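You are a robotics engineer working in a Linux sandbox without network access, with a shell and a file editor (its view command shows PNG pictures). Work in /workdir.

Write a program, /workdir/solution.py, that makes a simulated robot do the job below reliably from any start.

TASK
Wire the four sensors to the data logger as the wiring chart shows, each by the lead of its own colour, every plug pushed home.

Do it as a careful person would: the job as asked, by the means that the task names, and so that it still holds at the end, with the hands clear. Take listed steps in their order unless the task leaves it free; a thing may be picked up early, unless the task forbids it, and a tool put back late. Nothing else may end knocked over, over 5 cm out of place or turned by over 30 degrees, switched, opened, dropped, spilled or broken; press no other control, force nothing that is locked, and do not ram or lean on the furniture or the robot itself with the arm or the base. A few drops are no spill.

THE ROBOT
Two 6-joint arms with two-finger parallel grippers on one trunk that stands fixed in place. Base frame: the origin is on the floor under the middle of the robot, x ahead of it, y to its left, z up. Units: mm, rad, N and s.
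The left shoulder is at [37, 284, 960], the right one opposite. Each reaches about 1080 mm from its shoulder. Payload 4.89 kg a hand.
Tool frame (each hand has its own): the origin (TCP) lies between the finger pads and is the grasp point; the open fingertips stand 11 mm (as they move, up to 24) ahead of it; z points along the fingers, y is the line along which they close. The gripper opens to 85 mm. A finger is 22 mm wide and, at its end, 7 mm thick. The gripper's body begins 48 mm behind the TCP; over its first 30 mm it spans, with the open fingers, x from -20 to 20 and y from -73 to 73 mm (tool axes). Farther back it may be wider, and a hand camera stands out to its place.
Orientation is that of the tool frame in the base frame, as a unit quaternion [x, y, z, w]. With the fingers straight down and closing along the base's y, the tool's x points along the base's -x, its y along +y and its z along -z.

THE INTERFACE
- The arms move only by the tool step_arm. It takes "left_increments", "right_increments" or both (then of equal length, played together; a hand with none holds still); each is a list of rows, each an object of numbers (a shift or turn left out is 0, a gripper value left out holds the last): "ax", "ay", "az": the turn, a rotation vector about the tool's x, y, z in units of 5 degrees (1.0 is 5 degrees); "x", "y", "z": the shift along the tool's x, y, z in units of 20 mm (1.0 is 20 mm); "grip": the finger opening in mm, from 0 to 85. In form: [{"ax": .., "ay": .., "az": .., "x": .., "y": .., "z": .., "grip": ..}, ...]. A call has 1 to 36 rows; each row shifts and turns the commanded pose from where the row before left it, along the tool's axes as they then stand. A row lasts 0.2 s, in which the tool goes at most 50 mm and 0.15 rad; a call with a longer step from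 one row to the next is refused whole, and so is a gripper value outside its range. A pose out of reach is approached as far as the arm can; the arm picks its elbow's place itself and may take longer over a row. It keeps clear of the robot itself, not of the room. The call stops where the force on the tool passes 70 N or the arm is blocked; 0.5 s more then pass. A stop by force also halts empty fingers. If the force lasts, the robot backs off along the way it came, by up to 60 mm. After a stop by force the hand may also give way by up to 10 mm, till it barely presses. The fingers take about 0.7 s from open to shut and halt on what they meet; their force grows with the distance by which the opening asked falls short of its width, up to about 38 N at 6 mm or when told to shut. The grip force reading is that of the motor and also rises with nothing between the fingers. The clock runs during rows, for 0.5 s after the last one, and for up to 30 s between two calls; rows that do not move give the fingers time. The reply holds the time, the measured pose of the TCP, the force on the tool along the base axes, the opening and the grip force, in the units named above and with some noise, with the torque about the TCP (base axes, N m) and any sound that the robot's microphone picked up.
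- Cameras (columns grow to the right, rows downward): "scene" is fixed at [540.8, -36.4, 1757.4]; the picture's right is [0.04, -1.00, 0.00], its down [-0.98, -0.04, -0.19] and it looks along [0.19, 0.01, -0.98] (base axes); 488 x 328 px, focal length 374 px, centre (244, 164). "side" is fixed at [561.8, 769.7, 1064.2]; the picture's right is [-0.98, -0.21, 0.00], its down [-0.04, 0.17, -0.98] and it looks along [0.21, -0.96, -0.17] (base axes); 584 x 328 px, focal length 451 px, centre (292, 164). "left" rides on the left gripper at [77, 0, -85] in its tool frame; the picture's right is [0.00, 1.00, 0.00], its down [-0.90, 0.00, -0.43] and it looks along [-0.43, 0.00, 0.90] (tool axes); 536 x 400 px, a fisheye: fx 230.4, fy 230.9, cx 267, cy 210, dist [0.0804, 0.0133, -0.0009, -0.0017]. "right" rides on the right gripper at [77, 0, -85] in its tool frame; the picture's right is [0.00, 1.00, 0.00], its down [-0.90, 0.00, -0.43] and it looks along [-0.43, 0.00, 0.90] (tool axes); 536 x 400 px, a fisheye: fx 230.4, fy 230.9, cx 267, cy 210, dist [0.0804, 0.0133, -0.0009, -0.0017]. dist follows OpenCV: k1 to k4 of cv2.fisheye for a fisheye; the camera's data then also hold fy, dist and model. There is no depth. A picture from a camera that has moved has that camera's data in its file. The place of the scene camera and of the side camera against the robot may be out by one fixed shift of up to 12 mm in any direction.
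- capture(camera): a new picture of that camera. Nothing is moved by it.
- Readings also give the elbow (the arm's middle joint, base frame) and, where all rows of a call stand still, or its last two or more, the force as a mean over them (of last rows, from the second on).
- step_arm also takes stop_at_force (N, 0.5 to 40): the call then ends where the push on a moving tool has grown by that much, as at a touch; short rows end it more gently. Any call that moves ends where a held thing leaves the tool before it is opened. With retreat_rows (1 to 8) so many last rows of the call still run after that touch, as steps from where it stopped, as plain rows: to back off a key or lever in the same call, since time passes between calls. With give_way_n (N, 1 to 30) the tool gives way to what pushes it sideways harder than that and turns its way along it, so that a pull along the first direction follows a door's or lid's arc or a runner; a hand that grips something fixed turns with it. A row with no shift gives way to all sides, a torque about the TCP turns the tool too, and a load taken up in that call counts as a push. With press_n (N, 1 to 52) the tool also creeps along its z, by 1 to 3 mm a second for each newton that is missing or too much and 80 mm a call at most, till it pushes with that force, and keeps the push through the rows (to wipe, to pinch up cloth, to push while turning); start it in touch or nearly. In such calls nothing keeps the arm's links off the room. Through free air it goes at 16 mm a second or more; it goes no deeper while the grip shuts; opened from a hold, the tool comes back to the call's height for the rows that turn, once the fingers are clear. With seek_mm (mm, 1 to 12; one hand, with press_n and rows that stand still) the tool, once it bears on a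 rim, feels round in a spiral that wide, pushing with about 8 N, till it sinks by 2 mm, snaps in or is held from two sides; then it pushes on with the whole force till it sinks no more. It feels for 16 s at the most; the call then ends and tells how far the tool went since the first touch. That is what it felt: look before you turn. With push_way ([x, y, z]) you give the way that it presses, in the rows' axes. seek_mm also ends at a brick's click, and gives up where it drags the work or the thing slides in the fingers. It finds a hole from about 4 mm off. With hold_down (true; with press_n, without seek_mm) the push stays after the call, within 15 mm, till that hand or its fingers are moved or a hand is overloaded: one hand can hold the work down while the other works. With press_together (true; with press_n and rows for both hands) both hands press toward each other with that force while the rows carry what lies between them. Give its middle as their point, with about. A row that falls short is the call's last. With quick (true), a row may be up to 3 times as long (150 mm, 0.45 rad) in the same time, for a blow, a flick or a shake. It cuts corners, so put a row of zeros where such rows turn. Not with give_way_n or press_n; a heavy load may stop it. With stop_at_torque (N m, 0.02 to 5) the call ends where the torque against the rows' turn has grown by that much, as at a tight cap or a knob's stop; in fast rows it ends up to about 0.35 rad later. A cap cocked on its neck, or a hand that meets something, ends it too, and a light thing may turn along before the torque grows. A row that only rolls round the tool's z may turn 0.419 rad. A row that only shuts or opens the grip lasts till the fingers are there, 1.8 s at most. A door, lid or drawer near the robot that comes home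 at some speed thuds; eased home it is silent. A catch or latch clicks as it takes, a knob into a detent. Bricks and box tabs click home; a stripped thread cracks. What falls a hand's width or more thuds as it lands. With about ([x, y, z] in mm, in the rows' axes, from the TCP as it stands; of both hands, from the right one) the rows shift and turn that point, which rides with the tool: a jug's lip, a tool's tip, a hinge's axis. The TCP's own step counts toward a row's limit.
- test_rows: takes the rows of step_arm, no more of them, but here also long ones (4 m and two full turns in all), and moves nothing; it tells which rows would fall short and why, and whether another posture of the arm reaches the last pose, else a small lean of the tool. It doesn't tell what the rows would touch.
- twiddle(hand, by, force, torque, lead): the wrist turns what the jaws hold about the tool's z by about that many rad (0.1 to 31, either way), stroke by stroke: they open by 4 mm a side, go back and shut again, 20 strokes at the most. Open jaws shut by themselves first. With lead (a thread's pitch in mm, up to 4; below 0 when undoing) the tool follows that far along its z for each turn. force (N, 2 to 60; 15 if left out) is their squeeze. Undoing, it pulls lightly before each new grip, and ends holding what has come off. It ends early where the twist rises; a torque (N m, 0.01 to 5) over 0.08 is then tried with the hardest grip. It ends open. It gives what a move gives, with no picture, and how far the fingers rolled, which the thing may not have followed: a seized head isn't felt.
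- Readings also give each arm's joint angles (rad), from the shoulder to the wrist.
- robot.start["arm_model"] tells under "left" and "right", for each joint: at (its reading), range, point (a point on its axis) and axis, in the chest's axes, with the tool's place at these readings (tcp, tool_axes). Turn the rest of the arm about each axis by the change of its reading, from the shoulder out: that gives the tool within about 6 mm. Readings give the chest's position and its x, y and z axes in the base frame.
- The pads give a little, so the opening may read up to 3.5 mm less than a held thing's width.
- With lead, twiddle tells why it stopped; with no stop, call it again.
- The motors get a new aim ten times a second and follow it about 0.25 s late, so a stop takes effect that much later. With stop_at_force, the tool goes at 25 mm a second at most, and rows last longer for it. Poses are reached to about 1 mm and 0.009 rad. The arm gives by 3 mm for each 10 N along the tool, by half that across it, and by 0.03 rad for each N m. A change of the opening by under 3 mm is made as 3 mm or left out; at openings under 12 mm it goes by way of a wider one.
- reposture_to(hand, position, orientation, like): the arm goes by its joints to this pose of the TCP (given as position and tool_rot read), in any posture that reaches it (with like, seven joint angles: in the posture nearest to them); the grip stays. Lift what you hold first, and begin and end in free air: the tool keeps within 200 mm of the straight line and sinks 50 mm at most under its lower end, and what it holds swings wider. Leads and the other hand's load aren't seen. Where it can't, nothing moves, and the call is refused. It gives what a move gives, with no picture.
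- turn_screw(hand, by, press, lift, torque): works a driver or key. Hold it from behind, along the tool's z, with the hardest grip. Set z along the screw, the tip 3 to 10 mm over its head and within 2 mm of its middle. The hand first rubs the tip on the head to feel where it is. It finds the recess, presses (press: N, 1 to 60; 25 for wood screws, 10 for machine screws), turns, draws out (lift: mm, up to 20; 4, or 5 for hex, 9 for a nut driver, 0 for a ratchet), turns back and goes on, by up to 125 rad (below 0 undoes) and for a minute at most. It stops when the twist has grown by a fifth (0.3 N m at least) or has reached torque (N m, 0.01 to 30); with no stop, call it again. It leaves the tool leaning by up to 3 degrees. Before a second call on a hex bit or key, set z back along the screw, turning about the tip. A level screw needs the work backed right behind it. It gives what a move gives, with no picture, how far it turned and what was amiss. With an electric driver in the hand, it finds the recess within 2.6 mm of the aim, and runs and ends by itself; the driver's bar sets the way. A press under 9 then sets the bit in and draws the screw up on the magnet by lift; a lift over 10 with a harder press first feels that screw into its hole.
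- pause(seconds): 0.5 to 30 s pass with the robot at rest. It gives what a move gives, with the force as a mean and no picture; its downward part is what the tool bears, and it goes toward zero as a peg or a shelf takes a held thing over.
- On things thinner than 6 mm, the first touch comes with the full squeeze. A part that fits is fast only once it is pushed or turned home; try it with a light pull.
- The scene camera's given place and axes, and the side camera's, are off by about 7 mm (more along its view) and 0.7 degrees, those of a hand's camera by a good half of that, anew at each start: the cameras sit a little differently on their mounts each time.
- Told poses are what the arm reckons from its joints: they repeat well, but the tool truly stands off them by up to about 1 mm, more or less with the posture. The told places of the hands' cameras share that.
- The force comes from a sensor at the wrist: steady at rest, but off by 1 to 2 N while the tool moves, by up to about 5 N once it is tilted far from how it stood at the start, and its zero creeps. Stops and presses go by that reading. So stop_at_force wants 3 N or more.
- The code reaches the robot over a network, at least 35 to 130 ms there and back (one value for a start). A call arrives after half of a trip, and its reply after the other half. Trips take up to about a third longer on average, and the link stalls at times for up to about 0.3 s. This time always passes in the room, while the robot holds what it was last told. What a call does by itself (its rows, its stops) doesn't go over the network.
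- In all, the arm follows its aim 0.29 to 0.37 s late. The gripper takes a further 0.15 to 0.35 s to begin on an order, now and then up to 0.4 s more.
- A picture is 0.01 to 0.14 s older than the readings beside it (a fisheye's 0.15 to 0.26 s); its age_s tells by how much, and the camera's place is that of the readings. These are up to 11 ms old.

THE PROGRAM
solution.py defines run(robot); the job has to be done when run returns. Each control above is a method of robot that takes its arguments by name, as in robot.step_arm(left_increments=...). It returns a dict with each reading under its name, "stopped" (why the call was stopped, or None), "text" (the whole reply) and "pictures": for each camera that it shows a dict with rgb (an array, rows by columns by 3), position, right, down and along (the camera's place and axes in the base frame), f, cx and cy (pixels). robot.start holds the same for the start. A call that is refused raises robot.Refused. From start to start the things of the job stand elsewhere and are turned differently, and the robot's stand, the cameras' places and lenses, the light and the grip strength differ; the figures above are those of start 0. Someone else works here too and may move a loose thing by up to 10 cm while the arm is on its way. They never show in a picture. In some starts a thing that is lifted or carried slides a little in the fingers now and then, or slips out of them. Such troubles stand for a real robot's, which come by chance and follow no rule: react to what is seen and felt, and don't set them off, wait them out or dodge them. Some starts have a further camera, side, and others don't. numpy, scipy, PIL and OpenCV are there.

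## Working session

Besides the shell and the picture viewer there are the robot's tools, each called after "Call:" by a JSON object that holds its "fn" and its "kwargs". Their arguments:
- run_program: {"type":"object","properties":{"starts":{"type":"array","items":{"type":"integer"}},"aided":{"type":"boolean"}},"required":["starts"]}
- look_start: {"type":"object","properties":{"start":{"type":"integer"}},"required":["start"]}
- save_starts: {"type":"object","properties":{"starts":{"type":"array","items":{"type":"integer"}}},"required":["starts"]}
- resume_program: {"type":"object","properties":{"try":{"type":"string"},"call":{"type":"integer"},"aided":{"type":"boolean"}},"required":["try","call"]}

Start 0 reads:
t: 0.0
left_position: [599.4, 190.5, 1111.9]
left_tool_rot: [0.001, 1.0, 0.001, -0.001]
left_ft_force: [0.0, 0.0, 0.0]
left_wrist_torque: [0.0, 0.0, 0.0]
left_opening: 85.1
left_grip_force: 0.2
left_joint angles: [0.171, 0.188, 0.0, 1.442, 1.628, 1.573, 0.171]
left_elbow: [137.0, 399.0, 1377.1]
right_position: [501.5, -247.6, 1119.2]
right_tool_rot: [0.0, 1.0, 0.001, 0.0]
right_ft_force: [0.0, 0.0, 0.0]
right_wrist_torque: [0.0, 0.0, 0.0]
right_opening: 85.1
right_grip_force: 0.0
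right_joint angles: [0.086, -0.086, 0.0, 1.714, 1.628, 1.569, 0.084]
right_elbow: [23.0, -416.1, 1383.1]
chest position: [-0.1, -0.1, 960.1]
chest axes: [[1.0, -0.0004, 0.0], [0.0004, 1.0, 0.0], [0.0, 0.0, 1.0]]
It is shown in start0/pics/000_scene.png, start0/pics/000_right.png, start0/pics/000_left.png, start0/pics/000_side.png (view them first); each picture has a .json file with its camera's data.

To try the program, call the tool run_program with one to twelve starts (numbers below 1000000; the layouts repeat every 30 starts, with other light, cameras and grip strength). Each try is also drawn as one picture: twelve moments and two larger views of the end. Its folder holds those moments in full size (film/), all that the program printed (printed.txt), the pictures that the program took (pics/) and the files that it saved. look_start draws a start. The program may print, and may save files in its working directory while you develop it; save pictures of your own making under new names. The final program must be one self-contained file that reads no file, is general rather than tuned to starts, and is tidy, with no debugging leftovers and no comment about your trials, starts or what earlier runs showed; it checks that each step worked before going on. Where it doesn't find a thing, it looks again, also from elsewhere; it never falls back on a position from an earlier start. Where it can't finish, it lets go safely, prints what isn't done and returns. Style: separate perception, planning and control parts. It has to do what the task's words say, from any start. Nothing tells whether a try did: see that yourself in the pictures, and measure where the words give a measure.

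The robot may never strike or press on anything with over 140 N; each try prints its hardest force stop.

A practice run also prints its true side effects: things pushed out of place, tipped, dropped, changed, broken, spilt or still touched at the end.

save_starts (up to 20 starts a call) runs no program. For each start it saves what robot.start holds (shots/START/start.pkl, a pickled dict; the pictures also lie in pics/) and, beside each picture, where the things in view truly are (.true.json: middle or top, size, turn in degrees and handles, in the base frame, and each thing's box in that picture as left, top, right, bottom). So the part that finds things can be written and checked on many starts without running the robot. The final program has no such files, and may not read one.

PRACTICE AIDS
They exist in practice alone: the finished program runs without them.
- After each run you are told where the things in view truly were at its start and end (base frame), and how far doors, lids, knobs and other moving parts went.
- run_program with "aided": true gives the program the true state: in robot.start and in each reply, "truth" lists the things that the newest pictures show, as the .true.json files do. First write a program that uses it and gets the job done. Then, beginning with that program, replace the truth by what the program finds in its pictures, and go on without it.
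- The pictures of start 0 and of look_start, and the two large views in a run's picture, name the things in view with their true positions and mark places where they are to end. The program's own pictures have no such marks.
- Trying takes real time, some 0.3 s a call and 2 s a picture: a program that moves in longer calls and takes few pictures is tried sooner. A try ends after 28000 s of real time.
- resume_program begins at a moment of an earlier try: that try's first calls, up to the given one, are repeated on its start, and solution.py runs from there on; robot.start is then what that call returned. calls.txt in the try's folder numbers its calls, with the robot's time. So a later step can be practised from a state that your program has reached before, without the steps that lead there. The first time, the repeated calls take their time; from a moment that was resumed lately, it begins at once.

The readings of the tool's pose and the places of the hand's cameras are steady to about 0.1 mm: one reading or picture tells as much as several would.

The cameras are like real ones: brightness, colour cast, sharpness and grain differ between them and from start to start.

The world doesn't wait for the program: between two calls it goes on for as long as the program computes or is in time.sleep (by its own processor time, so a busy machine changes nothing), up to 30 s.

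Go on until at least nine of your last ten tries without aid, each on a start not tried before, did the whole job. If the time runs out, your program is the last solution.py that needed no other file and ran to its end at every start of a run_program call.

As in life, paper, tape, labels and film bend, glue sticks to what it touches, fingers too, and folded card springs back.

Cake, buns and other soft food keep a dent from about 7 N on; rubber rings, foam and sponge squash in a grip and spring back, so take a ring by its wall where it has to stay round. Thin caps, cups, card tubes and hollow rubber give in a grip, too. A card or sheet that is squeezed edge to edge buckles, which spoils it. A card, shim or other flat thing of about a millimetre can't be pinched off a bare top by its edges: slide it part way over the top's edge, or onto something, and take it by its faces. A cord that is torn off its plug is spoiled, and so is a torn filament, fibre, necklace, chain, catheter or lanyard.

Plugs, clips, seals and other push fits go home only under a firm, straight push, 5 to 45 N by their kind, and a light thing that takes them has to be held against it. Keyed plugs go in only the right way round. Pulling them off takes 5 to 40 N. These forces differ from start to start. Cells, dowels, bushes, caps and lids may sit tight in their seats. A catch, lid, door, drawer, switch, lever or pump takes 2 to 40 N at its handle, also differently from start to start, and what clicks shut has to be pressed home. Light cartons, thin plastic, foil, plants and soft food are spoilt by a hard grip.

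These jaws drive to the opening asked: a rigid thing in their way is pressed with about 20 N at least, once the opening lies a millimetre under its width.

```bash
cd /workdir; ls -laR . | head -50; cat start0/pics/*.json; nproc; free -g; python3 -c "import cv2, scipy, numpy; print(cv2.__version__, scipy.__version__, numpy.__version__)"; pip list 2>/dev/null
```

```text
.:
total 16
drwxr-xr-x  4 agent agent 4096 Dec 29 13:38 .
drwxr-xr-x 22 root  root  4096 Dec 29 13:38 ..
drwxr-xr-x  2 agent agent 4096 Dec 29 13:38 pics
drwxr-xr-x  3 agent agent 4096 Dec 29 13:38 start0

./pics:
total 8
drwxr-xr-x 2 agent agent 4096 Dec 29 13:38 .
drwxr-xr-x 4 agent agent 4096 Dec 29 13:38 ..

./start0:
total 12
drwxr-xr-x 3 agent agent 4096 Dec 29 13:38 .
drwxr-xr-x 4 agent agent 4096 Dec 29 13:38 ..
drwxr-xr-x 2 agent agent 4096 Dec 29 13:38 pics

./start0/pics:
total 1204
drwxr-xr-x 2 agent agent   4096 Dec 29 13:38 .
drwxr-xr-x 3 agent agent   4096 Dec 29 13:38 ..
-rw-r--r-- 1 agent agent    268 Jan  1  1970 000_left.json
-rw-r--r-- 1 agent agent 298671 Jan  1  1970 000_left.png
-rw-r--r-- 1 agent agent    270 Jan  1  1970 000_right.json
-rw-r--r-- 1 agent agent 284380 Jan  1  1970 000_right.png
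-rw-r--r-- 1 agent agent    195 Jan  1  1970 000_scene.json
-rw-r--r-- 1 agent agent 268091 Jan  1  1970 000_scene.png
-rw-r--r-- 1 agent agent    196 Jan  1  1970 000_side.json
-rw-r--r-- 1 agent agent 350973 Jan  1  1970 000_side.png
{"position": [522.7, 189.7, 1196.4], "right": [0.0021, 1.0, 0.0015], "down": [0.9033, -0.0025, 0.429], "along": [0.429, 0.0004, -0.9033], "f": 230.4, "cx": 267.0, "cy": 210.0, "fy": 230.9, "dist": [0.0804, 0.0133, -0.0009, -0.0017], "model": "fisheye", "age_s": 0.228}{"position": [424.8, -248.6, 1203.4], "right": [0.0001, 1.0, 0.0011], "down": [0.9027, -0.0006, 0.4301], "along": [0.4301, 0.001, -0.9027], "f": 230.4, "cx": 267.0, "cy": 210.0, "fy": 230.9, "dist": [0.0804, 0.0133, -0.0009, -0.0017], "model": "fisheye", "age_s": 0.212}{"position": [540.8, -36.4, 1757.4], "right": [0.038, -0.9993, 0.0], "down": [-0.9808, -0.0373, -0.1916], "along": [0.1914, 0.0073, -0.9815], "f": 374.2, "cx": 244.0, "cy": 164.0, "age_s": 0.108}{"position": [561.8, 769.7, 1064.2], "right": [-0.9774, -0.2113, 0.0], "down": [-0.0369, 0.1707, -0.9846], "along": [0.208, -0.9624, -0.1747], "f": 450.6, "cx": 292.0, "cy": 164.0, "age_s": 0.119}2
               total        used        free      shared  buff/cache   available
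Mem:               3           0           3           0           0           3
Swap:              0           0           0
4.12.0 1.16.1 2.3.5
```

View /workdir/start0/pics/000_scene.png

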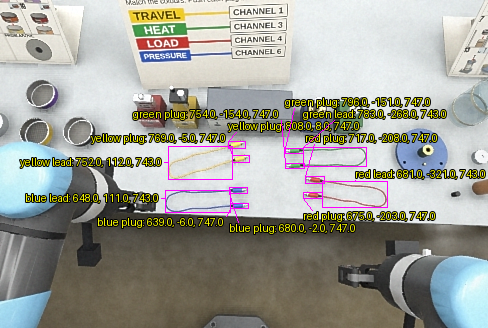

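View /workdir/start0/pics/000_right.png

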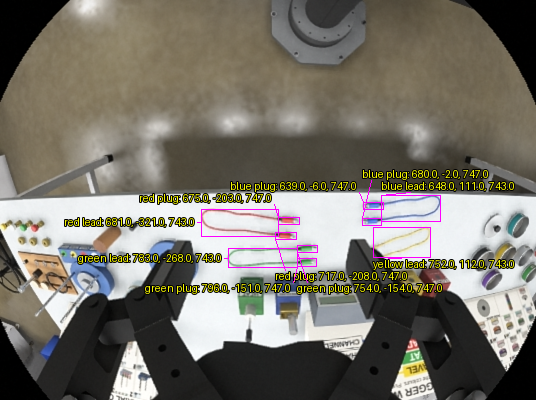

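View /workdir/start0/pics/000_left.png

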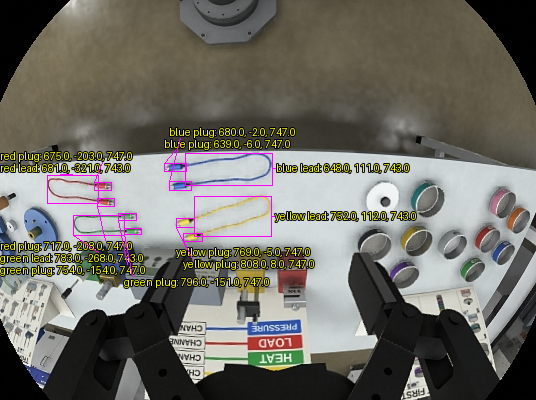

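View /workdir/start0/pics/000_side.png

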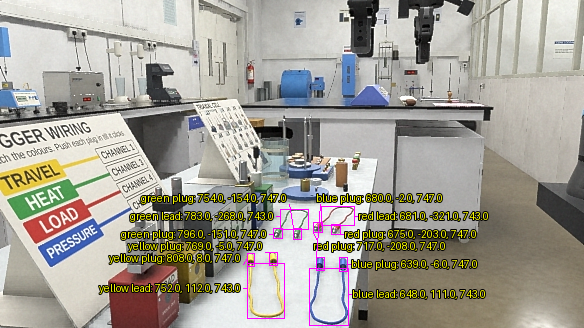

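Call:
{"fn": "save_starts", "kwargs": {"starts": [0,1,2,3,4,5,6,7,8,9,10,11,12,13,14,15,16,17,18,19]}}

```text
shots/0: start.pkl, pics/000_scene.true.json, pics/000_right.true.json, pics/000_left.true.json, pics/000_side.true.json
shots/1: start.pkl, pics/000_scene.true.json, pics/000_right.true.json, pics/000_left.true.json, pics/000_side.true.json
shots/2: start.pkl, pics/000_scene.true.json, pics/000_right.true.json, pics/000_left.true.json, pics/000_side.true.json
shots/3: start.pkl, pics/000_scene.true.json, pics/000_right.true.json, pics/000_left.true.json, pics/000_side.true.json
shots/4: start.pkl, pics/000_scene.true.json, pics/000_right.true.json, pics/000_left.true.json, pics/000_side.true.json
shots/5: start.pkl, pics/000_scene.true.json, pics/000_right.true.json, pics/000_left.true.json, pics/000_side.true.json
shots/6: start.pkl, pics/000_scene.true.json, pics/000_right.true.json, pics/000_left.true.json, pics/000_side.true.json
shots/7: start.pkl, pics/000_scene.true.json, pics/000_right.true.json, pics/000_left.true.json, pics/000_side.true.json
shots/8: start.pkl, pics/000_scene.true.json, pics/000_right.true.json, pics/000_left.true.json, pics/000_side.true.json
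shots/9: start.pkl, pics/000_scene.true.json, pics/000_right.true.json, pics/000_left.true.json, pics/000_side.true.json
shots/10: start.pkl, pics/000_scene.true.json, pics/000_right.true.json, pics/000_left.true.json, pics/000_side.true.json
shots/11: start.pkl, pics/000_scene.true.json, pics/000_right.true.json, pics/000_left.true.json, pics/000_side.true.json
shots/12: start.pkl, pics/000_scene.true.json, pics/000_right.true.json, pics/000_left.true.json, pics/000_side.true.json
shots/13: start.pkl, pics/000_scene.true.json, pics/000_right.true.json, pics/000_left.true.json, pics/000_side.true.json
shots/14: start.pkl, pics/000_scene.true.json, pics/000_right.true.json, pics/000_left.true.json, pics/000_side.true.json
shots/15: start.pkl, pics/000_scene.true.json, pics/000_right.true.json, pics/000_left.true.json, pics/000_side.true.json
shots/16: start.pkl, pics/000_scene.true.json, pics/000_right.true.json, pics/000_left.true.json, pics/000_side.true.json
shots/17: start.pkl, pics/000_scene.true.json, pics/000_right.true.json, pics/000_left.true.json, pics/000_side.true.json
shots/18: start.pkl, pics/000_scene.true.json, pics/000_right.true.json, pics/000_left.true.json, pics/000_side.true.json
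shots/19: start.pkl, pics/000_scene.true.json, pics/000_right.true.json, pics/000_left.true.json, pics/000_side.true.json
```

Call:
{"fn": "save_starts", "kwargs": {"starts": [20,21,22,23,24,25,26,27,28,29,30,31,32,33,34,35,36,37,38,39]}}

```text
shots/20: start.pkl, pics/000_scene.true.json, pics/000_right.true.json, pics/000_left.true.json, pics/000_side.true.json
shots/21: start.pkl, pics/000_scene.true.json, pics/000_right.true.json, pics/000_left.true.json, pics/000_side.true.json
shots/22: start.pkl, pics/000_scene.true.json, pics/000_right.true.json, pics/000_left.true.json, pics/000_side.true.json
shots/23: start.pkl, pics/000_scene.true.json, pics/000_right.true.json, pics/000_left.true.json, pics/000_side.true.json
shots/24: start.pkl, pics/000_scene.true.json, pics/000_right.true.json, pics/000_left.true.json, pics/000_side.true.json
shots/25: start.pkl, pics/000_scene.true.json, pics/000_right.true.json, pics/000_left.true.json, pics/000_side.true.json
shots/26: start.pkl, pics/000_scene.true.json, pics/000_right.true.json, pics/000_left.true.json, pics/000_side.true.json
shots/27: start.pkl, pics/000_scene.true.json, pics/000_right.true.json, pics/000_left.true.json, pics/000_side.true.json
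shots/28: start.pkl, pics/000_scene.true.json, pics/000_right.true.json, pics/000_left.true.json, pics/000_side.true.json
shots/29: start.pkl, pics/000_scene.true.json, pics/000_right.true.json, pics/000_left.true.json, pics/000_side.true.json
shots/30: start.pkl, pics/000_scene.true.json, pics/000_right.true.json, pics/000_left.true.json, pics/000_side.true.json
shots/31: start.pkl, pics/000_scene.true.json, pics/000_right.true.json, pics/000_left.true.json, pics/000_side.true.json
shots/32: start.pkl, pics/000_scene.true.json, pics/000_right.true.json, pics/000_left.true.json, pics/000_side.true.json
shots/33: start.pkl, pics/000_scene.true.json, pics/000_right.true.json, pics/000_left.true.json, pics/000_side.true.json
shots/34: start.pkl, pics/000_scene.true.json, pics/000_right.true.json, pics/000_left.true.json, pics/000_side.true.json
shots/35: start.pkl, pics/000_scene.true.json, pics/000_right.true.json, pics/000_left.true.json, pics/000_side.true.json
shots/36: start.pkl, pics/000_scene.true.json, pics/000_right.true.json, pics/000_left.true.json, pics/000_side.true.json
shots/37: start.pkl, pics/000_scene.true.json, pics/000_right.true.json, pics/000_left.true.json, pics/000_side.true.json
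shots/38: start.pkl, pics/000_scene.true.json, pics/000_right.true.json, pics/000_left.true.json, pics/000_side.true.json
shots/39: start.pkl, pics/000_scene.true.json, pics/000_right.true.json, pics/000_left.true.json, pics/000_side.true.json
```

```bash
cd /workdir; ls -R shots/0; cat shots/0/pics/000_scene.true.json; python3 -c "
import pickle
d=pickle.load(open('shots/0/start.pkl','rb'))
for k,v in d.items():
    if k=='pictures':
        for c,p in v.items(): print(c,{a:(b.shape if hasattr(b,'shape') and b.ndim>1 else b) for a,b in p.items()})
    else: print(k,repr(v))
"
```

```text
shots/0:
pics
start.pkl

shots/0/pics:
000_left.json
000_left.png
000_left.true.json
000_right.json
000_right.png
000_right.true.json
000_scene.json
000_scene.png
000_scene.true.json
000_side.json
000_side.png
000_side.true.json
{"time_s": 0.0, "things": [{"name": "red lead", "centre": [681.0, -321.0, 743.0], "corners": [[689.0, -395.0, 742.0], [714.0, -231.0, 747.0], [672.0, -226.0, 747.0], [657.0, -397.0, 742.0]], "top_z": 747.0, "box": [322, 181, 387, 207]}, {"name": "red plug", "centre": [675.0, -203.0, 747.0], "size": [14.0, 14.0, 50.0], "yaw": -1.0, "tilt": 90, "foot_top_z": [740.0, 754.0], "box": [303, 192, 322, 198]}, {"name": "red plug", "centre": [717.0, -208.0, 747.0], "size": [14.0, 14.0, 50.0], "yaw": 172.0, "tilt": 90, "foot_top_z": [740.0, 754.0], "box": [305, 176, 324, 183]}, {"name": "yellow lead", "centre": [752.0, 112.0, 743.0], "corners": [[762.0, 17.0, 747.0], [801.0, 30.0, 747.0], [743.0, 190.0, 742.0], [709.0, 178.0, 742.0]], "top_z": 747.0, "box": [168, 146, 232, 179]}, {"name": "yellow plug", "centre": [769.0, -5.0, 747.0], "size": [14.0, 14.0, 50.0], "yaw": 19.0, "tilt": 90, "foot_top_z": [740.0, 754.0], "box": [232, 155, 249, 162]}, {"name": "yellow plug", "centre":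 [808.0, 8.0, 747.0], "size": [14.0, 14.0, 50.0], "yaw": -170.0, "tilt": 90, "foot_top_z": [740.0, 754.0], "box": [228, 141, 245, 148]}, {"name": "blue lead", "centre": [648.0, 111.0, 743.0], "corners": [[636.0, 17.0, 747.0], [678.0, 21.0, 747.0], [657.0, 186.0, 742.0], [622.0, 184.0, 742.0]], "top_z": 747.0, "box": [165, 190, 230, 212]}, {"name": "blue plug", "centre": [639.0, -6.0, 747.0], "size": [14.0, 14.0, 50.0], "yaw": 7.0, "tilt": 90, "foot_top_z": [740.0, 754.0], "box": [230, 203, 248, 208]}, {"name": "blue plug", "centre": [680.0, -2.0, 747.0], "size": [14.0, 14.0, 50.0], "yaw": -176.0, "tilt": 90, "foot_top_z": [740.0, 754.0], "box": [229, 187, 247, 193]}, {"name": "green lead", "centre": [783.0, -268.0, 743.0], "corners": [[774.0, -345.0, 742.0], [803.0, -346.0, 742.0], [798.0, -174.0, 747.0], [756.0, -177.0, 747.0]], "top_z": 747.0, "box": [303, 147, 366, 166]}, {"name": "green plug", "centre": [754.0, -154.0, 747.0], "size": [14.0, 14.0, 50.0], "yaw": 19.0, "tilt": 90, "foot_top_z": [740.0, 754.0], "box": [285, 163, 304, 168]}, {"name": "green plug", "centre": [796.0, -151.0, 747.0], "size": [14.0, 14.0, 50.0], "yaw": -177.0, "tilt": 90, "foot_top_z": [740.0, 754.0], "box": [285, 148, 303, 153]}]}stopped None
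text 't: 0.0\nleft_position: [599.4, 190.5, 1111.9]\nleft_tool_rot: [0.001, 1.0, 0.001, -0.001]\nleft_ft_force: [0.0, 0.0, 0.0]\nleft_wrist_torque: [0.0, 0.0, 0.0]\nleft_opening: 85.1\nleft_grip_force: 0.2\nleft_joint angles: [0.171, 0.188, 0.0, 1.442, 1.628, 1.573, 0.171]\nleft_elbow: [137.0, 399.0, 1377.1]\nright_position: [501.5, -247.6, 1119.2]\nright_tool_rot: [0.0, 1.0, 0.001, 0.0]\nright_ft_force: [0.0, 0.0, 0.0]\nright_wrist_torque: [0.0, 0.0, 0.0]\nright_opening: 85.1\nright_grip_force: 0.0\nright_joint angles: [0.086, -0.086, 0.0, 1.714, 1.628, 1.569, 0.084]\nright_elbow: [23.0, -416.1, 1383.1]\nchest position: [-0.1, -0.1, 960.1]\nchest axes: [[1.0, -0.0004, 0.0], [0.0004, 1.0, 0.0], [0.0, 0.0, 1.0]]'
t 0.0
left_position [599.4, 190.5, 1111.9]
left_tool_rot [0.001, 1.0, 0.001, -0.001]
left_ft_force [0.0, 0.0, 0.0]
left_wrist_torque [0.0, 0.0, 0.0]
left_opening 85.1
left_grip_force 0.2
left_joint angles [0.171, 0.188, 0.0, 1.442, 1.628, 1.573, 0.171]
left_elbow [137.0, 399.0, 1377.1]
right_position [501.5, -247.6, 1119.2]
right_tool_rot [0.0, 1.0, 0.001, 0.0]
right_ft_force [0.0, 0.0, 0.0]
right_wrist_torque [0.0, 0.0, 0.0]
right_opening 85.1
right_grip_force 0.0
right_joint angles [0.086, -0.086, 0.0, 1.714, 1.628, 1.569, 0.084]
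right_elbow [23.0, -416.1, 1383.1]
chest position [-0.1, -0.1, 960.1]
chest axes [[1.0, -0.0004, 0.0], [0.0004, 1.0, 0.0], [0.0, 0.0, 1.0]]
scene {'position': array([ 540.8,  -36.4, 1757.4]), 'right': array([ 0.038 , -0.9993,  0.    ]), 'down': array([-0.9808, -0.0373, -0.1916]), 'along': array([ 0.1914,  0.0073, -0.9815]), 'f': 374.2, 'cx': 244.0, 'cy': 164.0, 'age_s': 0.108, 'rgb': (328, 488, 3)}
right {'position': array([ 424.8, -248.6, 1203.4]), 'right': array([1.0e-04, 1.0e+00, 1.1e-03]), 'down': array([ 9.027e-01, -6.000e-04,  4.301e-01]), 'along': array([ 0.4301,  0.001 , -0.9027]), 'f': 230.4, 'cx': 267.0, 'cy': 210.0, 'fy': 230.9, 'dist': array([ 0.0804,  0.0133, -0.0009, -0.0017]), 'model': 'fisheye', 'age_s': 0.212, 'rgb': (400, 536, 3)}
left {'position': array([ 522.7,  189.7, 1196.4]), 'right': array([0.0021, 1.    , 0.0015]), 'down': array([ 0.9033, -0.0025,  0.429 ]), 'along': array([ 4.290e-01,  4.000e-04, -9.033e-01]), 'f': 230.4, 'cx': 267.0, 'cy': 210.0, 'fy': 230.9, 'dist': array([ 0.0804,  0.0133, -0.0009, -0.0017]), 'model': 'fisheye', 'age_s': 0.228, 'rgb': (400, 536, 3)}
side {'position': array([ 561.8,  769.7, 1064.2]), 'right': array([-0.9774, -0.2113,  0.    ]), 'down': array([-0.0369,  0.1707, -0.9846]), 'along': array([ 0.208 , -0.9624, -0.1747]), 'f': 450.6, 'cx': 292.0, 'cy': 164.0, 'age_s': 0.119, 'rgb': (328, 584, 3)}
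arm_model {'left': {'at': [0.17174, 0.1885, 0.0, 1.44217, 1.62926, 1.57219, 0.17069], 'range': [[-2.96706, 2.96706], [-1.65806, 1.95477], [0.0, 0.0], [0.03491, 2.86234], [-1.15192, 4.76475], [-2.96706, 2.96706], [-3.05433, 3.05433]], 'point': [[60.0, 420.0, 0.0], [36.4, 284.0, 0.0], [36.4, 284.0, 0.0], [137.3, 399.5, 417.5], [522.8, 332.6, 394.0], [501.1, 207.5, 394.0], [599.5, 190.5, 293.9]], 'axis': [[0.0, 0.0, -1.0], [0.1709, 0.9853, 0.0], [0.0, 0.0, 0.0], [0.1709, 0.9853, 0.0], [-0.1709, -0.9853, 0.0], [0.9853, -0.1709, -0.0014], [0.0012, -0.0016, 1.0]], 'slides': [False, False, False, False, False, False, False], 'tcp': [599.3, 190.8, 151.8], 'tool_axes': [[-1.0, 0.0011, 0.0012], [0.0011, 1.0, 0.0016], [-0.0012, 0.0016, -1.0]]}, 'right': {'at': [0.08517, -0.08622, 0.0, 1.71374, 1.62769, 1.56957, 0.0843], 'range': [[-2.96706, 2.96706], [-1.65806, 1.95477], [0.0, 0.0], [0.03491, 2.86234], [-1.15192, 4.76475], [-2.96706, 2.96706], [-3.05433, 3.05433]], 'point': [[60.0, -420.0, 0.0], [48.3, -282.5, 0.0], [48.3, -282.5, 0.0], [22.9, -416.1, 423.4], [412.9, -382.9, 401.2], [402.1, -256.3, 401.2], [501.7, -247.7, 301.3]], 'axis': [[0.0, 0.0, 1.0], [-0.085, 0.9964, 0.0], [0.0, 0.0, 0.0], [-0.085, 0.9964, 0.0], [0.085, -0.9964, 0.0], [-0.9964, -0.085, -0.0003], [0.0002, 0.0013, -1.0]], 'slides': [False, False, False, False, False, False, False], 'tcp': [501.8, -247.5, 159.2], 'tool_axes': [[-1.0, -0.0007, -0.0002], [-0.0007, 1.0, 0.0013], [0.0002, 0.0013, -1.0]]}}
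```

```bash
cd /workdir; mkdir -p v; cat > mont.py <<'EOF'
import sys, cv2, numpy as np
def montage(ims, cols):
    h=max(i.shape[0] for i in ims); w=max(i.shape[1] for i in ims)
    rows=(len(ims)+cols-1)//cols
    M=np.zeros((rows*h,cols*w,3),np.uint8)
    for k,i in enumerate(ims):
        M[k//cols*h:k//cols*h+i.shape[0],k%cols*w:k%cols*w+i.shape[1]]=i
    return M
if __name__=='__main__':
    out=sys.argv[1]; cols=int(sys.argv[2]); s=float(sys.argv[3])
    ims=[]
    for f in sys.argv[4:]:
        im=cv2.imread(f); im=cv2.resize(im,None,fx=s,fy=s,interpolation=cv2.INTER_CUBIC if s>1 else cv2.INTER_AREA)
        cv2.putText(im,f[-28:],(3,14),0,0.45,(0,0,255),1)
        ims.append(im)
    cv2.imwrite(out,montage(ims,cols))
EOF
python3 mont.py v/a.png 3 1 shots/{0,1,2,3,4,5,6,7,8,9,10,11}/pics/000_scene.png
python3 mont.py v/b.png 1 3 shots/0/pics/000_scene.png
python3 - <<'EOF'
import json,pickle
for s in range(40):
    d=pickle.load(open(f'shots/{s}/start.pkl','rb'))
    print(s,list(d['pictures']),d['left_position'],d['right_position'],d['chest position'],d['pictures']['scene']['position'],d['pictures']['scene']['f'],d['pictures']['left']['f'], d['pictures']['left']['rgb'].shape, d['pictures']['scene']['rgb'].shape)
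names=set()
for s in range(40):
    for c in ['scene','left','right','side']:
        for t in json.load(open(f'shots/{s}/pics/000_{c}.true.json'))['things']: names.add(t['name'])
print(names)
EOF
```

```text
0 ['scene', 'right', 'left', 'side'] [599.4, 190.5, 1111.9] [501.5, -247.6, 1119.2] [-0.1, -0.1, 960.1] [ 540.8  -36.4 1757.4] 374.2 230.4 (400, 536, 3) (328, 488, 3)
1 ['scene', 'right', 'left', 'side'] [577.5, 169.6, 1131.4] [534.3, -269.4, 1116.6] [-0.1, -0.1, 959.9] [ 602.6 -264.4 1700.8] 450.6 230.4 (400, 536, 3) (328, 488, 3)
2 ['scene', 'right', 'left', 'side'] [592.3, 206.7, 1118.7] [559.4, -368.2, 1061.9] [0.0, -0.1, 960.1] [ 698.1 -132.5 1753.7] 326.7 230.4 (400, 536, 3) (328, 488, 3)
3 ['scene', 'right', 'left', 'side'] [484.3, 282.3, 1084.3] [601.0, -255.4, 1083.4] [0.0, 0.1, 960.0] [ 440.3  -69.1 2096.8] 450.6 230.4 (400, 536, 3) (328, 488, 3)
4 ['scene', 'right', 'left', 'side'] [547.4, 121.2, 1035.2] [584.9, -335.9, 1134.1] [-0.0, -0.0, 959.8] [ 623.9   56.4 1764.1] 388.1 230.4 (400, 536, 3) (328, 488, 3)
5 ['scene', 'right', 'left', 'side'] [631.5, 224.0, 1100.6] [551.7, -254.9, 1134.6] [-0.0, -0.1, 959.9] [ 582.8    9.3 1744. ] 346.2 230.4 (400, 536, 3) (328, 488, 3)
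6 ['scene', 'right', 'left', 'side'] [601.4, 226.8, 1075.9] [523.5, -198.8, 1128.2] [-0.1, 0.0, 960.0] [ 431.9 -154.2 1745.8] 354.7 230.4 (400, 536, 3) (328, 488, 3)
7 ['scene', 'right', 'left', 'side'] [592.6, 263.1, 1078.5] [511.3, -229.1, 1065.3] [-0.0, 0.1, 960.0] [ 612.  -808.2 1104.5] 439.5 230.4 (400, 536, 3) (328, 488, 3)
8 ['scene', 'right', 'left', 'side'] [650.6, 289.6, 1080.8] [563.4, -214.5, 1091.3] [0.0, -0.0, 960.2] [ 513.7 -154.5 1718.2] 333.2 230.4 (400, 536, 3) (328, 488, 3)
9 ['scene', 'right', 'left', 'side'] [552.2, 248.4, 1056.8] [523.6, -200.6, 1051.0] [0.0, 0.0, 960.1] [ 610.   -82.8 1768. ] 421.3 230.4 (400, 536, 3) (328, 488, 3)
10 ['scene', 'right', 'left', 'side'] [539.9, 149.1, 1090.4] [575.4, -224.5, 1056.0] [0.1, -0.1, 959.9] [ 590.2   83.5 1720.3] 445.3 230.4 (400, 536, 3) (328, 488, 3)
11 ['scene', 'right', 'left', 'side'] [562.5, 226.3, 1082.1] [525.7, -194.1, 1032.5] [-0.1, -0.0, 960.1] [ 466.   -35.2 2125.3] 450.6 230.4 (400, 536, 3) (328, 488, 3)
12 ['scene', 'right', 'left', 'side'] [505.0, 243.5, 1107.1] [526.2, -276.2, 1099.6] [-0.0, 0.1, 960.0] [ 489.3   78.6 1712.4] 339.1 230.4 (400, 536, 3) (328, 488, 3)
13 ['scene', 'right', 'left', 'side'] [648.9, 225.9, 1040.5] [556.1, -244.4, 1132.1] [-0.3, -0.0, 960.2] [ 447.5 -129.4 1678.9] 327.3 230.4 (400, 536, 3) (328, 488, 3)
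14 ['scene', 'right', 'left', 'side'] [626.6, 329.3, 1133.9] [595.8, -228.8, 1064.6] [-0.1, -0.1, 959.9] [ 613.1  183.  1747.4] 375.4 230.4 (400, 536, 3) (328, 488, 3)
15 ['scene', 'right', 'left', 'side'] [539.8, 153.4, 1071.9] [612.7, -338.1, 1097.1] [-0.0, -0.0, 960.2] [ 594.9  -75.3 1791.2] 303.1 230.4 (400, 536, 3) (328, 488, 3)
16 ['scene', 'right', 'left', 'side'] [587.7, 171.2, 1045.8] [525.3, -195.7, 1105.4] [0.2, -0.1, 959.9] [ 432.4   45.  1700.9] 346.1 230.4 (400, 536, 3) (328, 488, 3)
17 ['scene', 'right', 'left', 'side'] [527.9, 293.8, 1131.3] [576.7, -189.6, 1086.9] [-0.0, 0.1, 960.1] [ 456.7   18.8 1702.2] 347.4 230.4 (400, 536, 3) (328, 488, 3)
18 ['scene', 'right', 'left', 'side'] [525.6, 194.8, 1048.2] [535.2, -276.4, 1111.0] [0.0, -0.2, 960.2] [ 530.1  -95.8 1735.9] 331.4 230.4 (400, 536, 3) (328, 488, 3)
19 ['scene', 'right', 'left', 'side'] [518.6, 213.1, 1091.1] [518.9, -211.5, 1083.7] [0.0, 0.0, 960.0] [ 470.8 -780.3 1060.3] 450.6 230.4 (400, 536, 3) (328, 488, 3)
20 ['scene', 'right', 'left', 'side'] [518.2, 213.5, 1102.4] [509.4, -233.8, 1125.3] [-0.1, 0.0, 959.9] [ 472.   -13.1 1736.7] 357.8 230.4 (400, 536, 3) (328, 488, 3)
21 ['scene', 'right', 'left', 'side'] [531.4, 308.3, 1071.4] [519.5, -210.3, 1096.6] [0.0, -0.1, 960.0] [ 499.   -46.9 1737.5] 336.1 230.4 (400, 536, 3) (328, 488, 3)
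22 ['scene', 'right', 'left', 'side'] [538.3, 156.5, 1040.2] [502.1, -249.5, 1104.6] [-0.1, 0.0, 960.1] [ 542.2 -106.4 1755.5] 320.4 230.4 (400, 536, 3) (328, 488, 3)
23 ['scene', 'right', 'left', 'side'] [594.5, 267.0, 1057.2] [618.1, -308.1, 1090.9] [0.1, 0.1, 960.3] [ 506.2 -209.7 1709.2] 308.5 230.4 (400, 536, 3) (328, 488, 3)
24 ['scene', 'right', 'left', 'side'] [513.2, 225.0, 1133.2] [624.3, -278.1, 1053.0] [0.2, -0.1, 960.1] [ 410.9   39.3 1751. ] 393.6 230.4 (400, 536, 3) (328, 488, 3)
25 ['scene', 'right', 'left', 'side'] [617.1, 196.0, 1087.5] [570.9, -303.6, 1113.5] [-0.1, 0.0, 959.9] [ 637.5  -35.7 1769.3] 331.4 230.4 (400, 536, 3) (328, 488, 3)
26 ['scene', 'right', 'left', 'side'] [628.8, 140.2, 1035.5] [539.0, -301.8, 1075.1] [-0.0, 0.1, 960.0] [ 616.7  -96.2 1792.8] 308.4 230.4 (400, 536, 3) (328, 488, 3)
27 ['scene', 'right', 'left', 'side'] [614.9, 162.2, 1078.1] [679.8, -400.7, 1045.2] [-0.0, -0.0, 959.9] [ 668.     4.1 1760.6] 306.6 230.4 (400, 536, 3) (328, 488, 3)
28 ['scene', 'right', 'left', 'side'] [628.2, 204.1, 1058.5] [667.5, -316.6, 1058.5] [0.0, -0.0, 960.0] [ 508.1  -72.2 1732.6] 321.9 230.4 (400, 536, 3) (328, 488, 3)
29 ['scene', 'right', 'left', 'side'] [602.5, 283.1, 1130.4] [603.0, -177.5, 1095.4] [0.0, -0.1, 960.0] [ 542.4 -115.5 1698. ] 347.3 230.4 (400, 536, 3) (328, 488, 3)
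30 ['scene', 'right', 'left', 'side'] [657.3, 249.6, 1055.3] [656.2, -307.3, 1109.2] [-0.0, -0.1, 959.8] [ 550.2  131.2 1741.3] 397.0 230.4 (400, 536, 3) (328, 488, 3)
31 ['scene', 'right', 'left', 'side'] [601.4, 183.9, 1080.6] [585.1, -316.4, 1106.5] [-0.2, 0.0, 960.1] [ 462.9  -73.5 1700.6] 341.3 230.4 (400, 536, 3) (328, 488, 3)
32 ['scene', 'right', 'left', 'side'] [619.3, 148.3, 1085.4] [620.9, -393.2, 1067.9] [0.1, -0.0, 959.9] [ 582.7   96.  1687.5] 386.1 230.4 (400, 536, 3) (328, 488, 3)
33 ['scene', 'right', 'left', 'side'] [561.6, 262.2, 1137.9] [538.5, -266.4, 1083.4] [0.1, 0.1, 960.0] [ 572.3  115.8 1764.8] 348.5 230.4 (400, 536, 3) (328, 488, 3)
34 ['scene', 'right', 'left', 'side'] [529.1, 186.0, 1130.1] [510.1, -231.7, 1112.0] [-0.0, -0.0, 960.1] [ 569.9  -58.6 1772.6] 339.7 230.4 (400, 536, 3) (328, 488, 3)
35 ['scene', 'right', 'left', 'side'] [579.2, 185.4, 1121.4] [686.2, -389.6, 1050.1] [-0.2, -0.1, 959.9] [ 509.3 -119.8 1742.4] 342.4 230.4 (400, 536, 3) (328, 488, 3)
36 ['scene', 'right', 'left', 'side'] [668.3, 360.1, 1093.7] [505.6, -240.5, 1100.5] [-0.0, -0.1, 960.1] [ 469.    42.7 1769.6] 393.3 230.4 (400, 536, 3) (328, 488, 3)
37 ['scene', 'right', 'left', 'side'] [659.1, 268.0, 1030.9] [639.1, -263.5, 1051.9] [-0.0, 0.1, 959.8] [ 398.5   42.1 1693.8] 358.6 230.4 (400, 536, 3) (328, 488, 3)
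38 ['scene', 'right', 'left', 'side'] [540.0, 149.7, 1054.4] [589.4, -215.8, 1074.7] [0.1, 0.2, 960.0] [ 593.5   -5.  1760. ] 346.5 230.4 (400, 536, 3) (328, 488, 3)
39 ['scene', 'right', 'left', 'side'] [591.4, 248.0, 1131.7] [522.0, -203.6, 1109.0] [0.0, -0.1, 959.9] [ 541.   -22.  1755.5] 352.7 230.4 (400, 536, 3) (328, 488, 3)
{'sheathed clay specimen', 'blue lead', 'yellow lead', 'bleed cap', 'black sieve', 'yellow plug', 'blue plug', 'sieve lid', 'green lead', 'teal sieve', 'cell head', 'red plug', 'red lead', 'green plug'}
```

View /workdir/v/a.png

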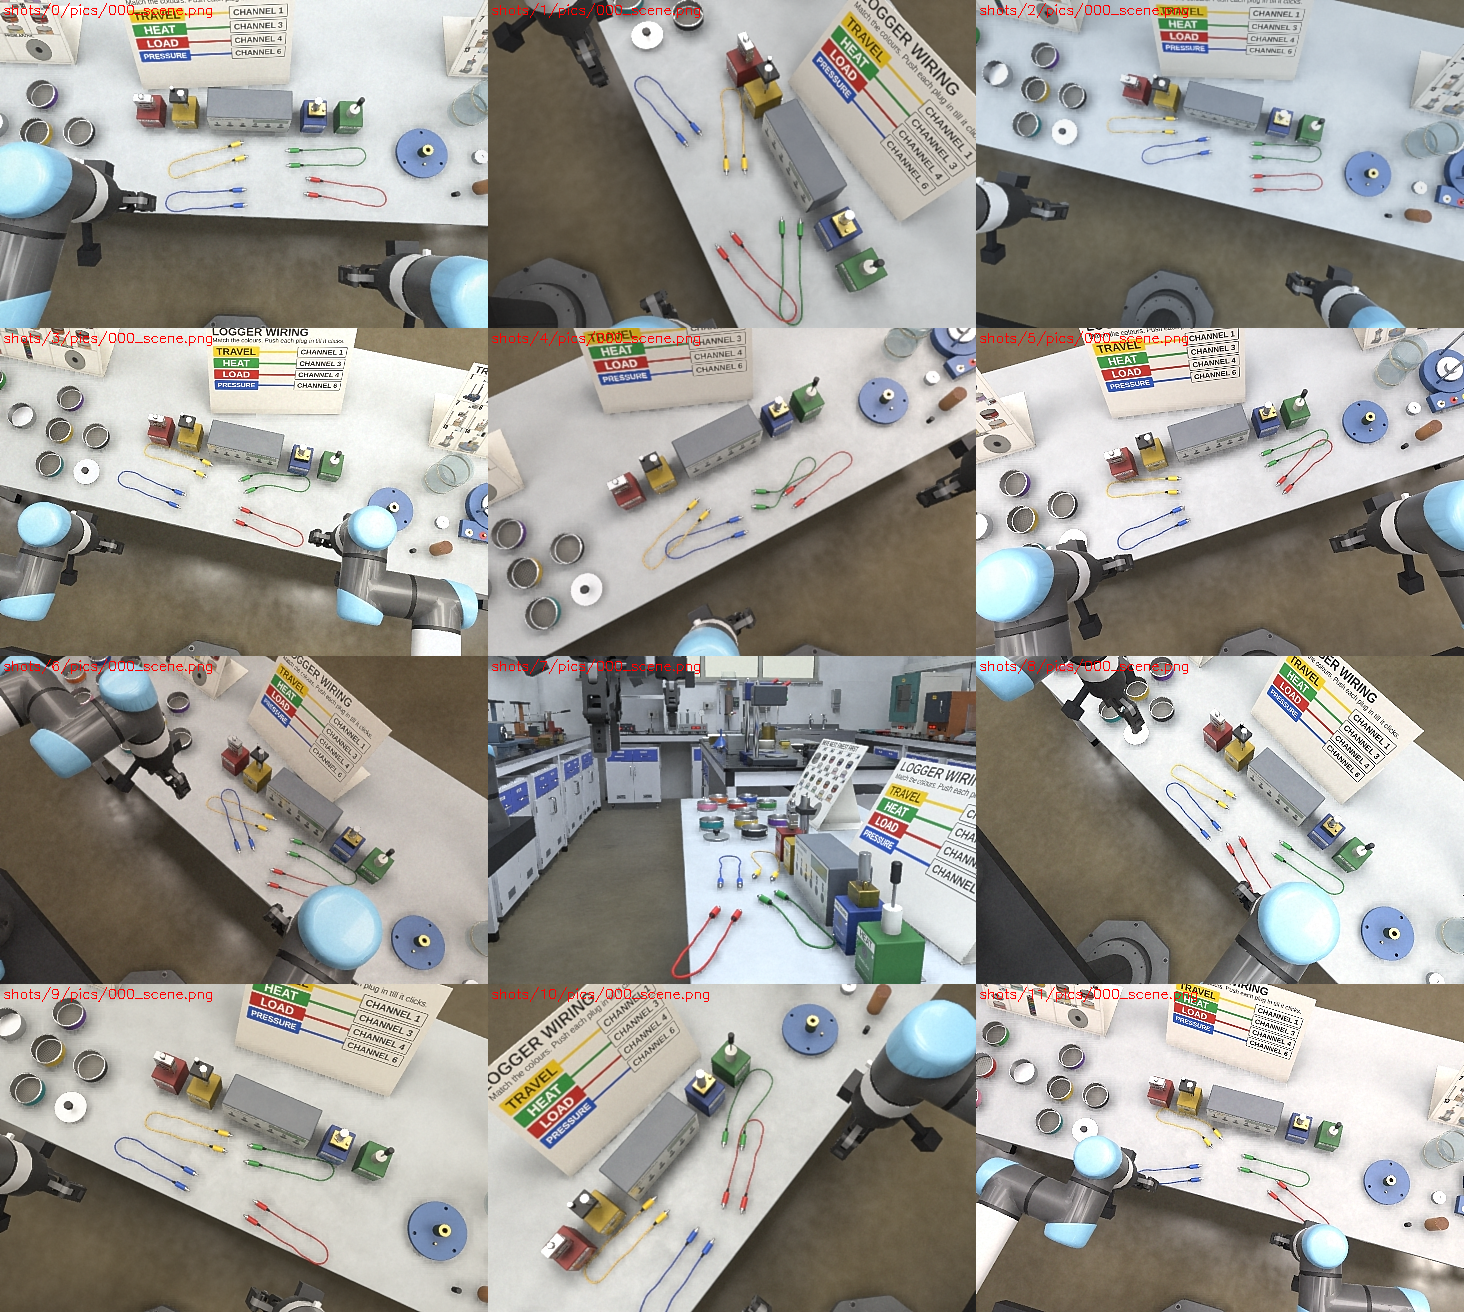

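View /workdir/v/b.png

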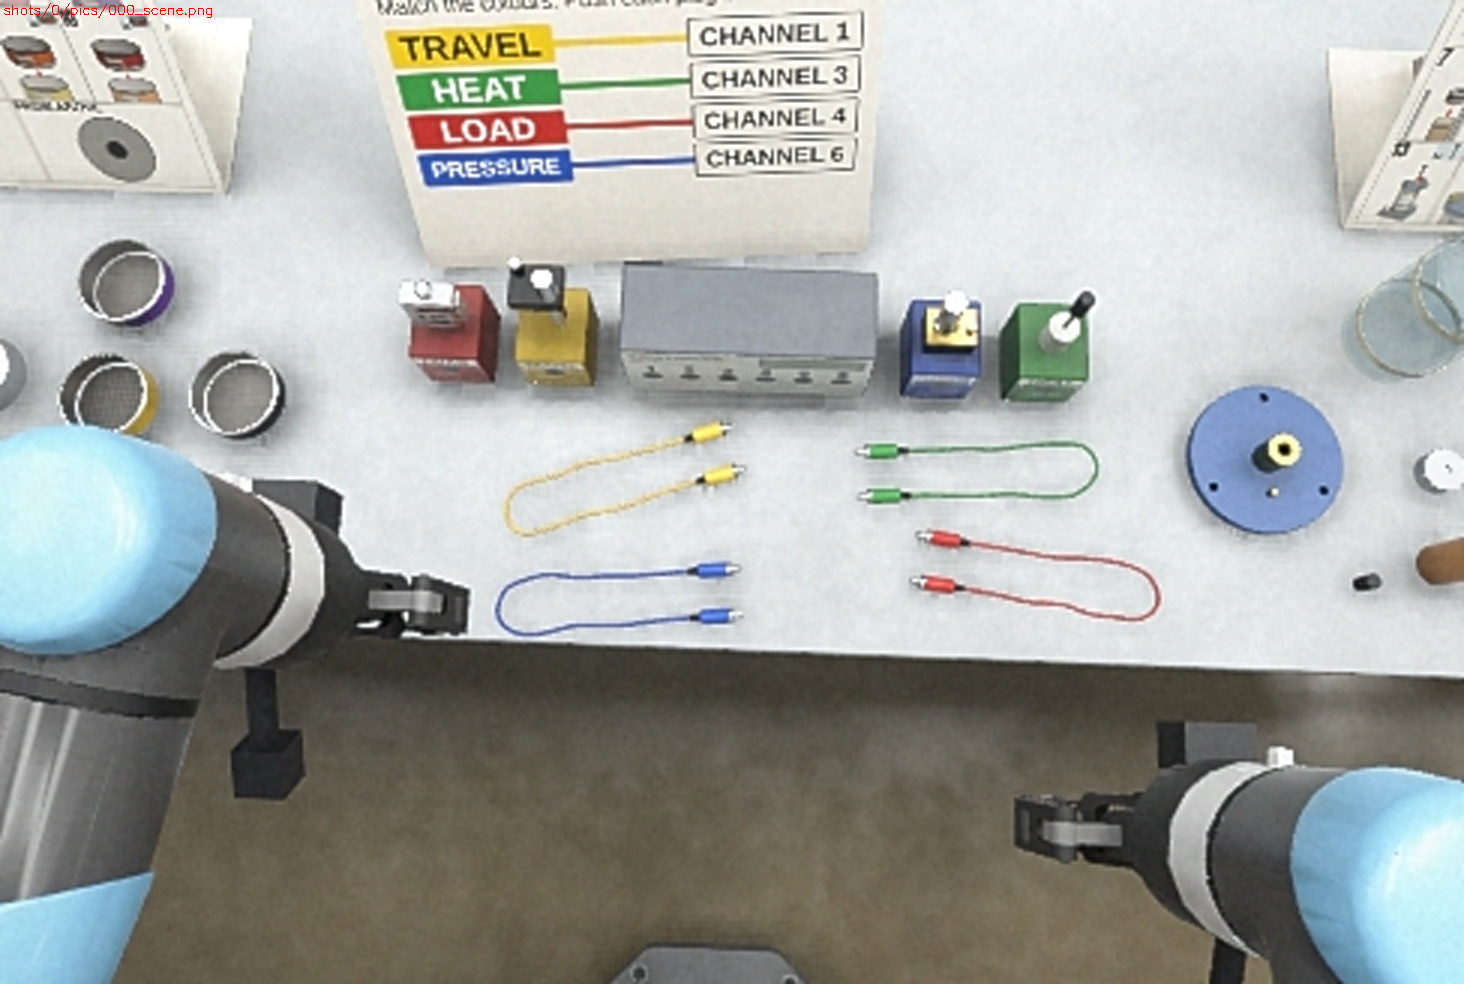

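```bash
cd /workdir; python3 mont.py v/a.png 3 1 shots/{12,13,14,15,16,17,18,19,20,21,22,23}/pics/000_scene.png
python3 mont.py v/b.png 3 1 shots/{24,25,26,27,28,29,30,31,32,33,34,35}/pics/000_scene.png
python3 - <<'EOF'
import json,pickle,numpy as np
for s in range(30):
    T={}
    for c in ['scene','left','right','side']:
        for t in json.load(open(f'shots/{s}/pics/000_{c}.true.json'))['things']:
            T[(t['name'],tuple(t['centre']))]=t
    print(s,' | '.join(f"{k[0][0]} {int(k[1][0])},{int(k[1][1])},{int(k[1][2])}" for k,t in sorted(T.items()) if 'plug' in k[0]))
EOF
```

```text
0 b 639,-6,747 | b 680,-2,747 | g 754,-154,747 | g 796,-151,747 | r 675,-203,747 | r 717,-208,747 | y 769,-5,747 | y 808,8,747
1 b 674,147,747 | b 714,157,747 | g 788,-140,747 | g 821,-161,747 | r 646,-133,747 | r 687,-120,747 | y 739,42,747 | y 778,26,747
2 b 799,-51,747 | b 838,-35,747 | g 822,-210,747 | g 863,-202,747 | r 724,-236,747 | r 765,-225,747 | y 837,72,747 | y 878,81,747
3 b 668,202,747 | b 709,195,747 | g 766,-19,747 | g 800,5,747 | r 659,-10,747 | r 700,-17,747 | y 782,145,747 | y 822,134,747
4 b 704,-17,747 | b 745,-23,747 | g 744,-98,747 | g 780,-119,747 | r 705,-196,747 | r 746,-189,747 | y 793,43,747 | y 833,56,747
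5 b 721,75,747 | b 763,79,747 | g 812,-232,746 | g 849,-228,746 | r 723,-253,747 | r 753,-243,747 | y 817,77,747 | y 857,65,747
6 b 675,93,747 | b 710,66,747 | g 769,-47,747 | g 808,-31,747 | r 658,-64,747 | r 697,-47,747 | y 771,75,747 | y 814,85,747
7 b 686,77,747 | b 728,72,747 | g 764,-22,747 | g 802,-4,747 | r 662,-64,746 | r 700,-82,746 | y 773,119,747 | y 810,101,747
8 b 638,42,747 | b 680,40,747 | g 743,-155,747 | g 784,-147,747 | r 660,-39,747 | r 701,-51,747 | y 739,73,747 | y 780,82,747
9 b 645,103,747 | b 687,100,747 | g 769,-34,747 | g 810,-26,747 | r 641,-88,747 | r 682,-94,747 | y 766,58,747 | y 808,63,747
10 b 665,64,747 | b 707,66,747 | g 753,-172,747 | g 790,-152,747 | r 663,-59,747 | r 702,-42,747 | y 786,76,747 | y 827,71,747
11 b 652,114,746 | b 691,130,746 | g 722,-24,747 | g 764,-24,747 | r 669,-126,747 | r 707,-144,747 | y 775,111,747 | y 810,87,747
12 b 651,39,747 | b 693,29,747 | g 770,-125,747 | g 810,-136,747 | r 661,-138,747 | r 702,-147,747 | y 746,-9,747 | y 788,23,747
13 b 675,62,747 | b 705,59,747 | g 761,-130,747 | g 798,-110,747 | r 643,-52,747 | r 683,-41,747 | y 732,119,747 | y 789,112,747
14 b 694,178,746 | b 733,195,746 | g 816,-24,747 | g 850,-49,747 | r 712,63,746 | r 749,43,746 | y 821,145,747 | y 862,155,747
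15 b 657,110,747 | b 698,107,747 | g 774,-134,747 | g 817,-134,747 | r 658,-55,747 | r 699,-45,747 | y 762,127,747 | y 804,125,747
16 b 718,-5,747 | b 759,-11,747 | g 755,-134,747 | g 791,-138,747 | r 664,-104,746 | r 698,-178,747 | y 770,71,747 | y 808,90,747
17 b 708,175,747 | b 748,163,747 | g 831,70,747 | g 873,71,747 | r 714,-52,747 | r 755,-63,747 | y 807,205,747 | y 842,182,747
18 b 677,66,747 | b 697,41,747 | g 691,-58,747 | g 732,-49,747 | r 765,-219,747 | r 810,-224,747 | y 774,-32,747 | y 815,-23,747
19 b 654,69,747 | b 694,79,747 | g 753,-51,747 | g 794,-43,747 | r 665,-75,747 | r 707,-83,747 | y 772,29,747 | y 812,41,747
20 b 657,18,747 | b 698,10,747 | g 776,-133,747 | g 814,-151,747 | r 671,-204,747 | r 710,-220,747 | y 752,-21,747 | y 787,-44,747
21 b 718,82,746 | b 755,101,746 | g 818,55,747 | g 859,43,747 | r 716,-3,747 | r 758,-10,747 | y 825,226,747 | y 863,210,747
22 b 644,-13,747 | b 686,-15,747 | g 761,-174,747 | g 802,-179,747 | r 649,-102,746 | r 689,-116,746 | y 781,73,747 | y 823,66,747
23 b 696,-37,747 | b 732,-15,747 | g 770,-161,747 | g 812,-168,747 | r 653,-143,746 | r 690,-163,746 | y 754,110,747 | y 789,133,747
24 b 642,110,746 | b 682,122,746 | g 782,-46,747 | g 822,-34,747 | r 665,-17,746 | r 701,-3,746 | y 759,100,747 | y 798,116,747
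25 b 649,-8,747 | b 690,-2,747 | g 731,-105,747 | g 770,-120,747 | r 643,-145,746 | r 683,-159,746 | y 765,135,747 | y 805,121,747
26 b 641,-107,747 | b 683,-106,747 | g 777,-243,747 | g 817,-229,747 | r 670,-203,747 | r 712,-198,747 | y 746,-105,747 | y 788,-104,747
27 b 817,-59,747 | b 855,-41,747 | g 809,-182,747 | g 849,-194,747 | r 706,-139,747 | r 746,-151,747 | y 842,83,747 | y 883,93,747
28 b 699,13,747 | b 741,7,747 | g 762,-122,747 | g 800,-141,747 | r 657,-122,747 | r 697,-133,747 | y 764,95,747 | y 805,85,747
29 b 667,203,747 | b 691,204,747 | g 753,-52,747 | g 795,-52,747 | r 640,-51,747 | r 681,-43,747 | y 774,182,747 | y 811,199,747
```

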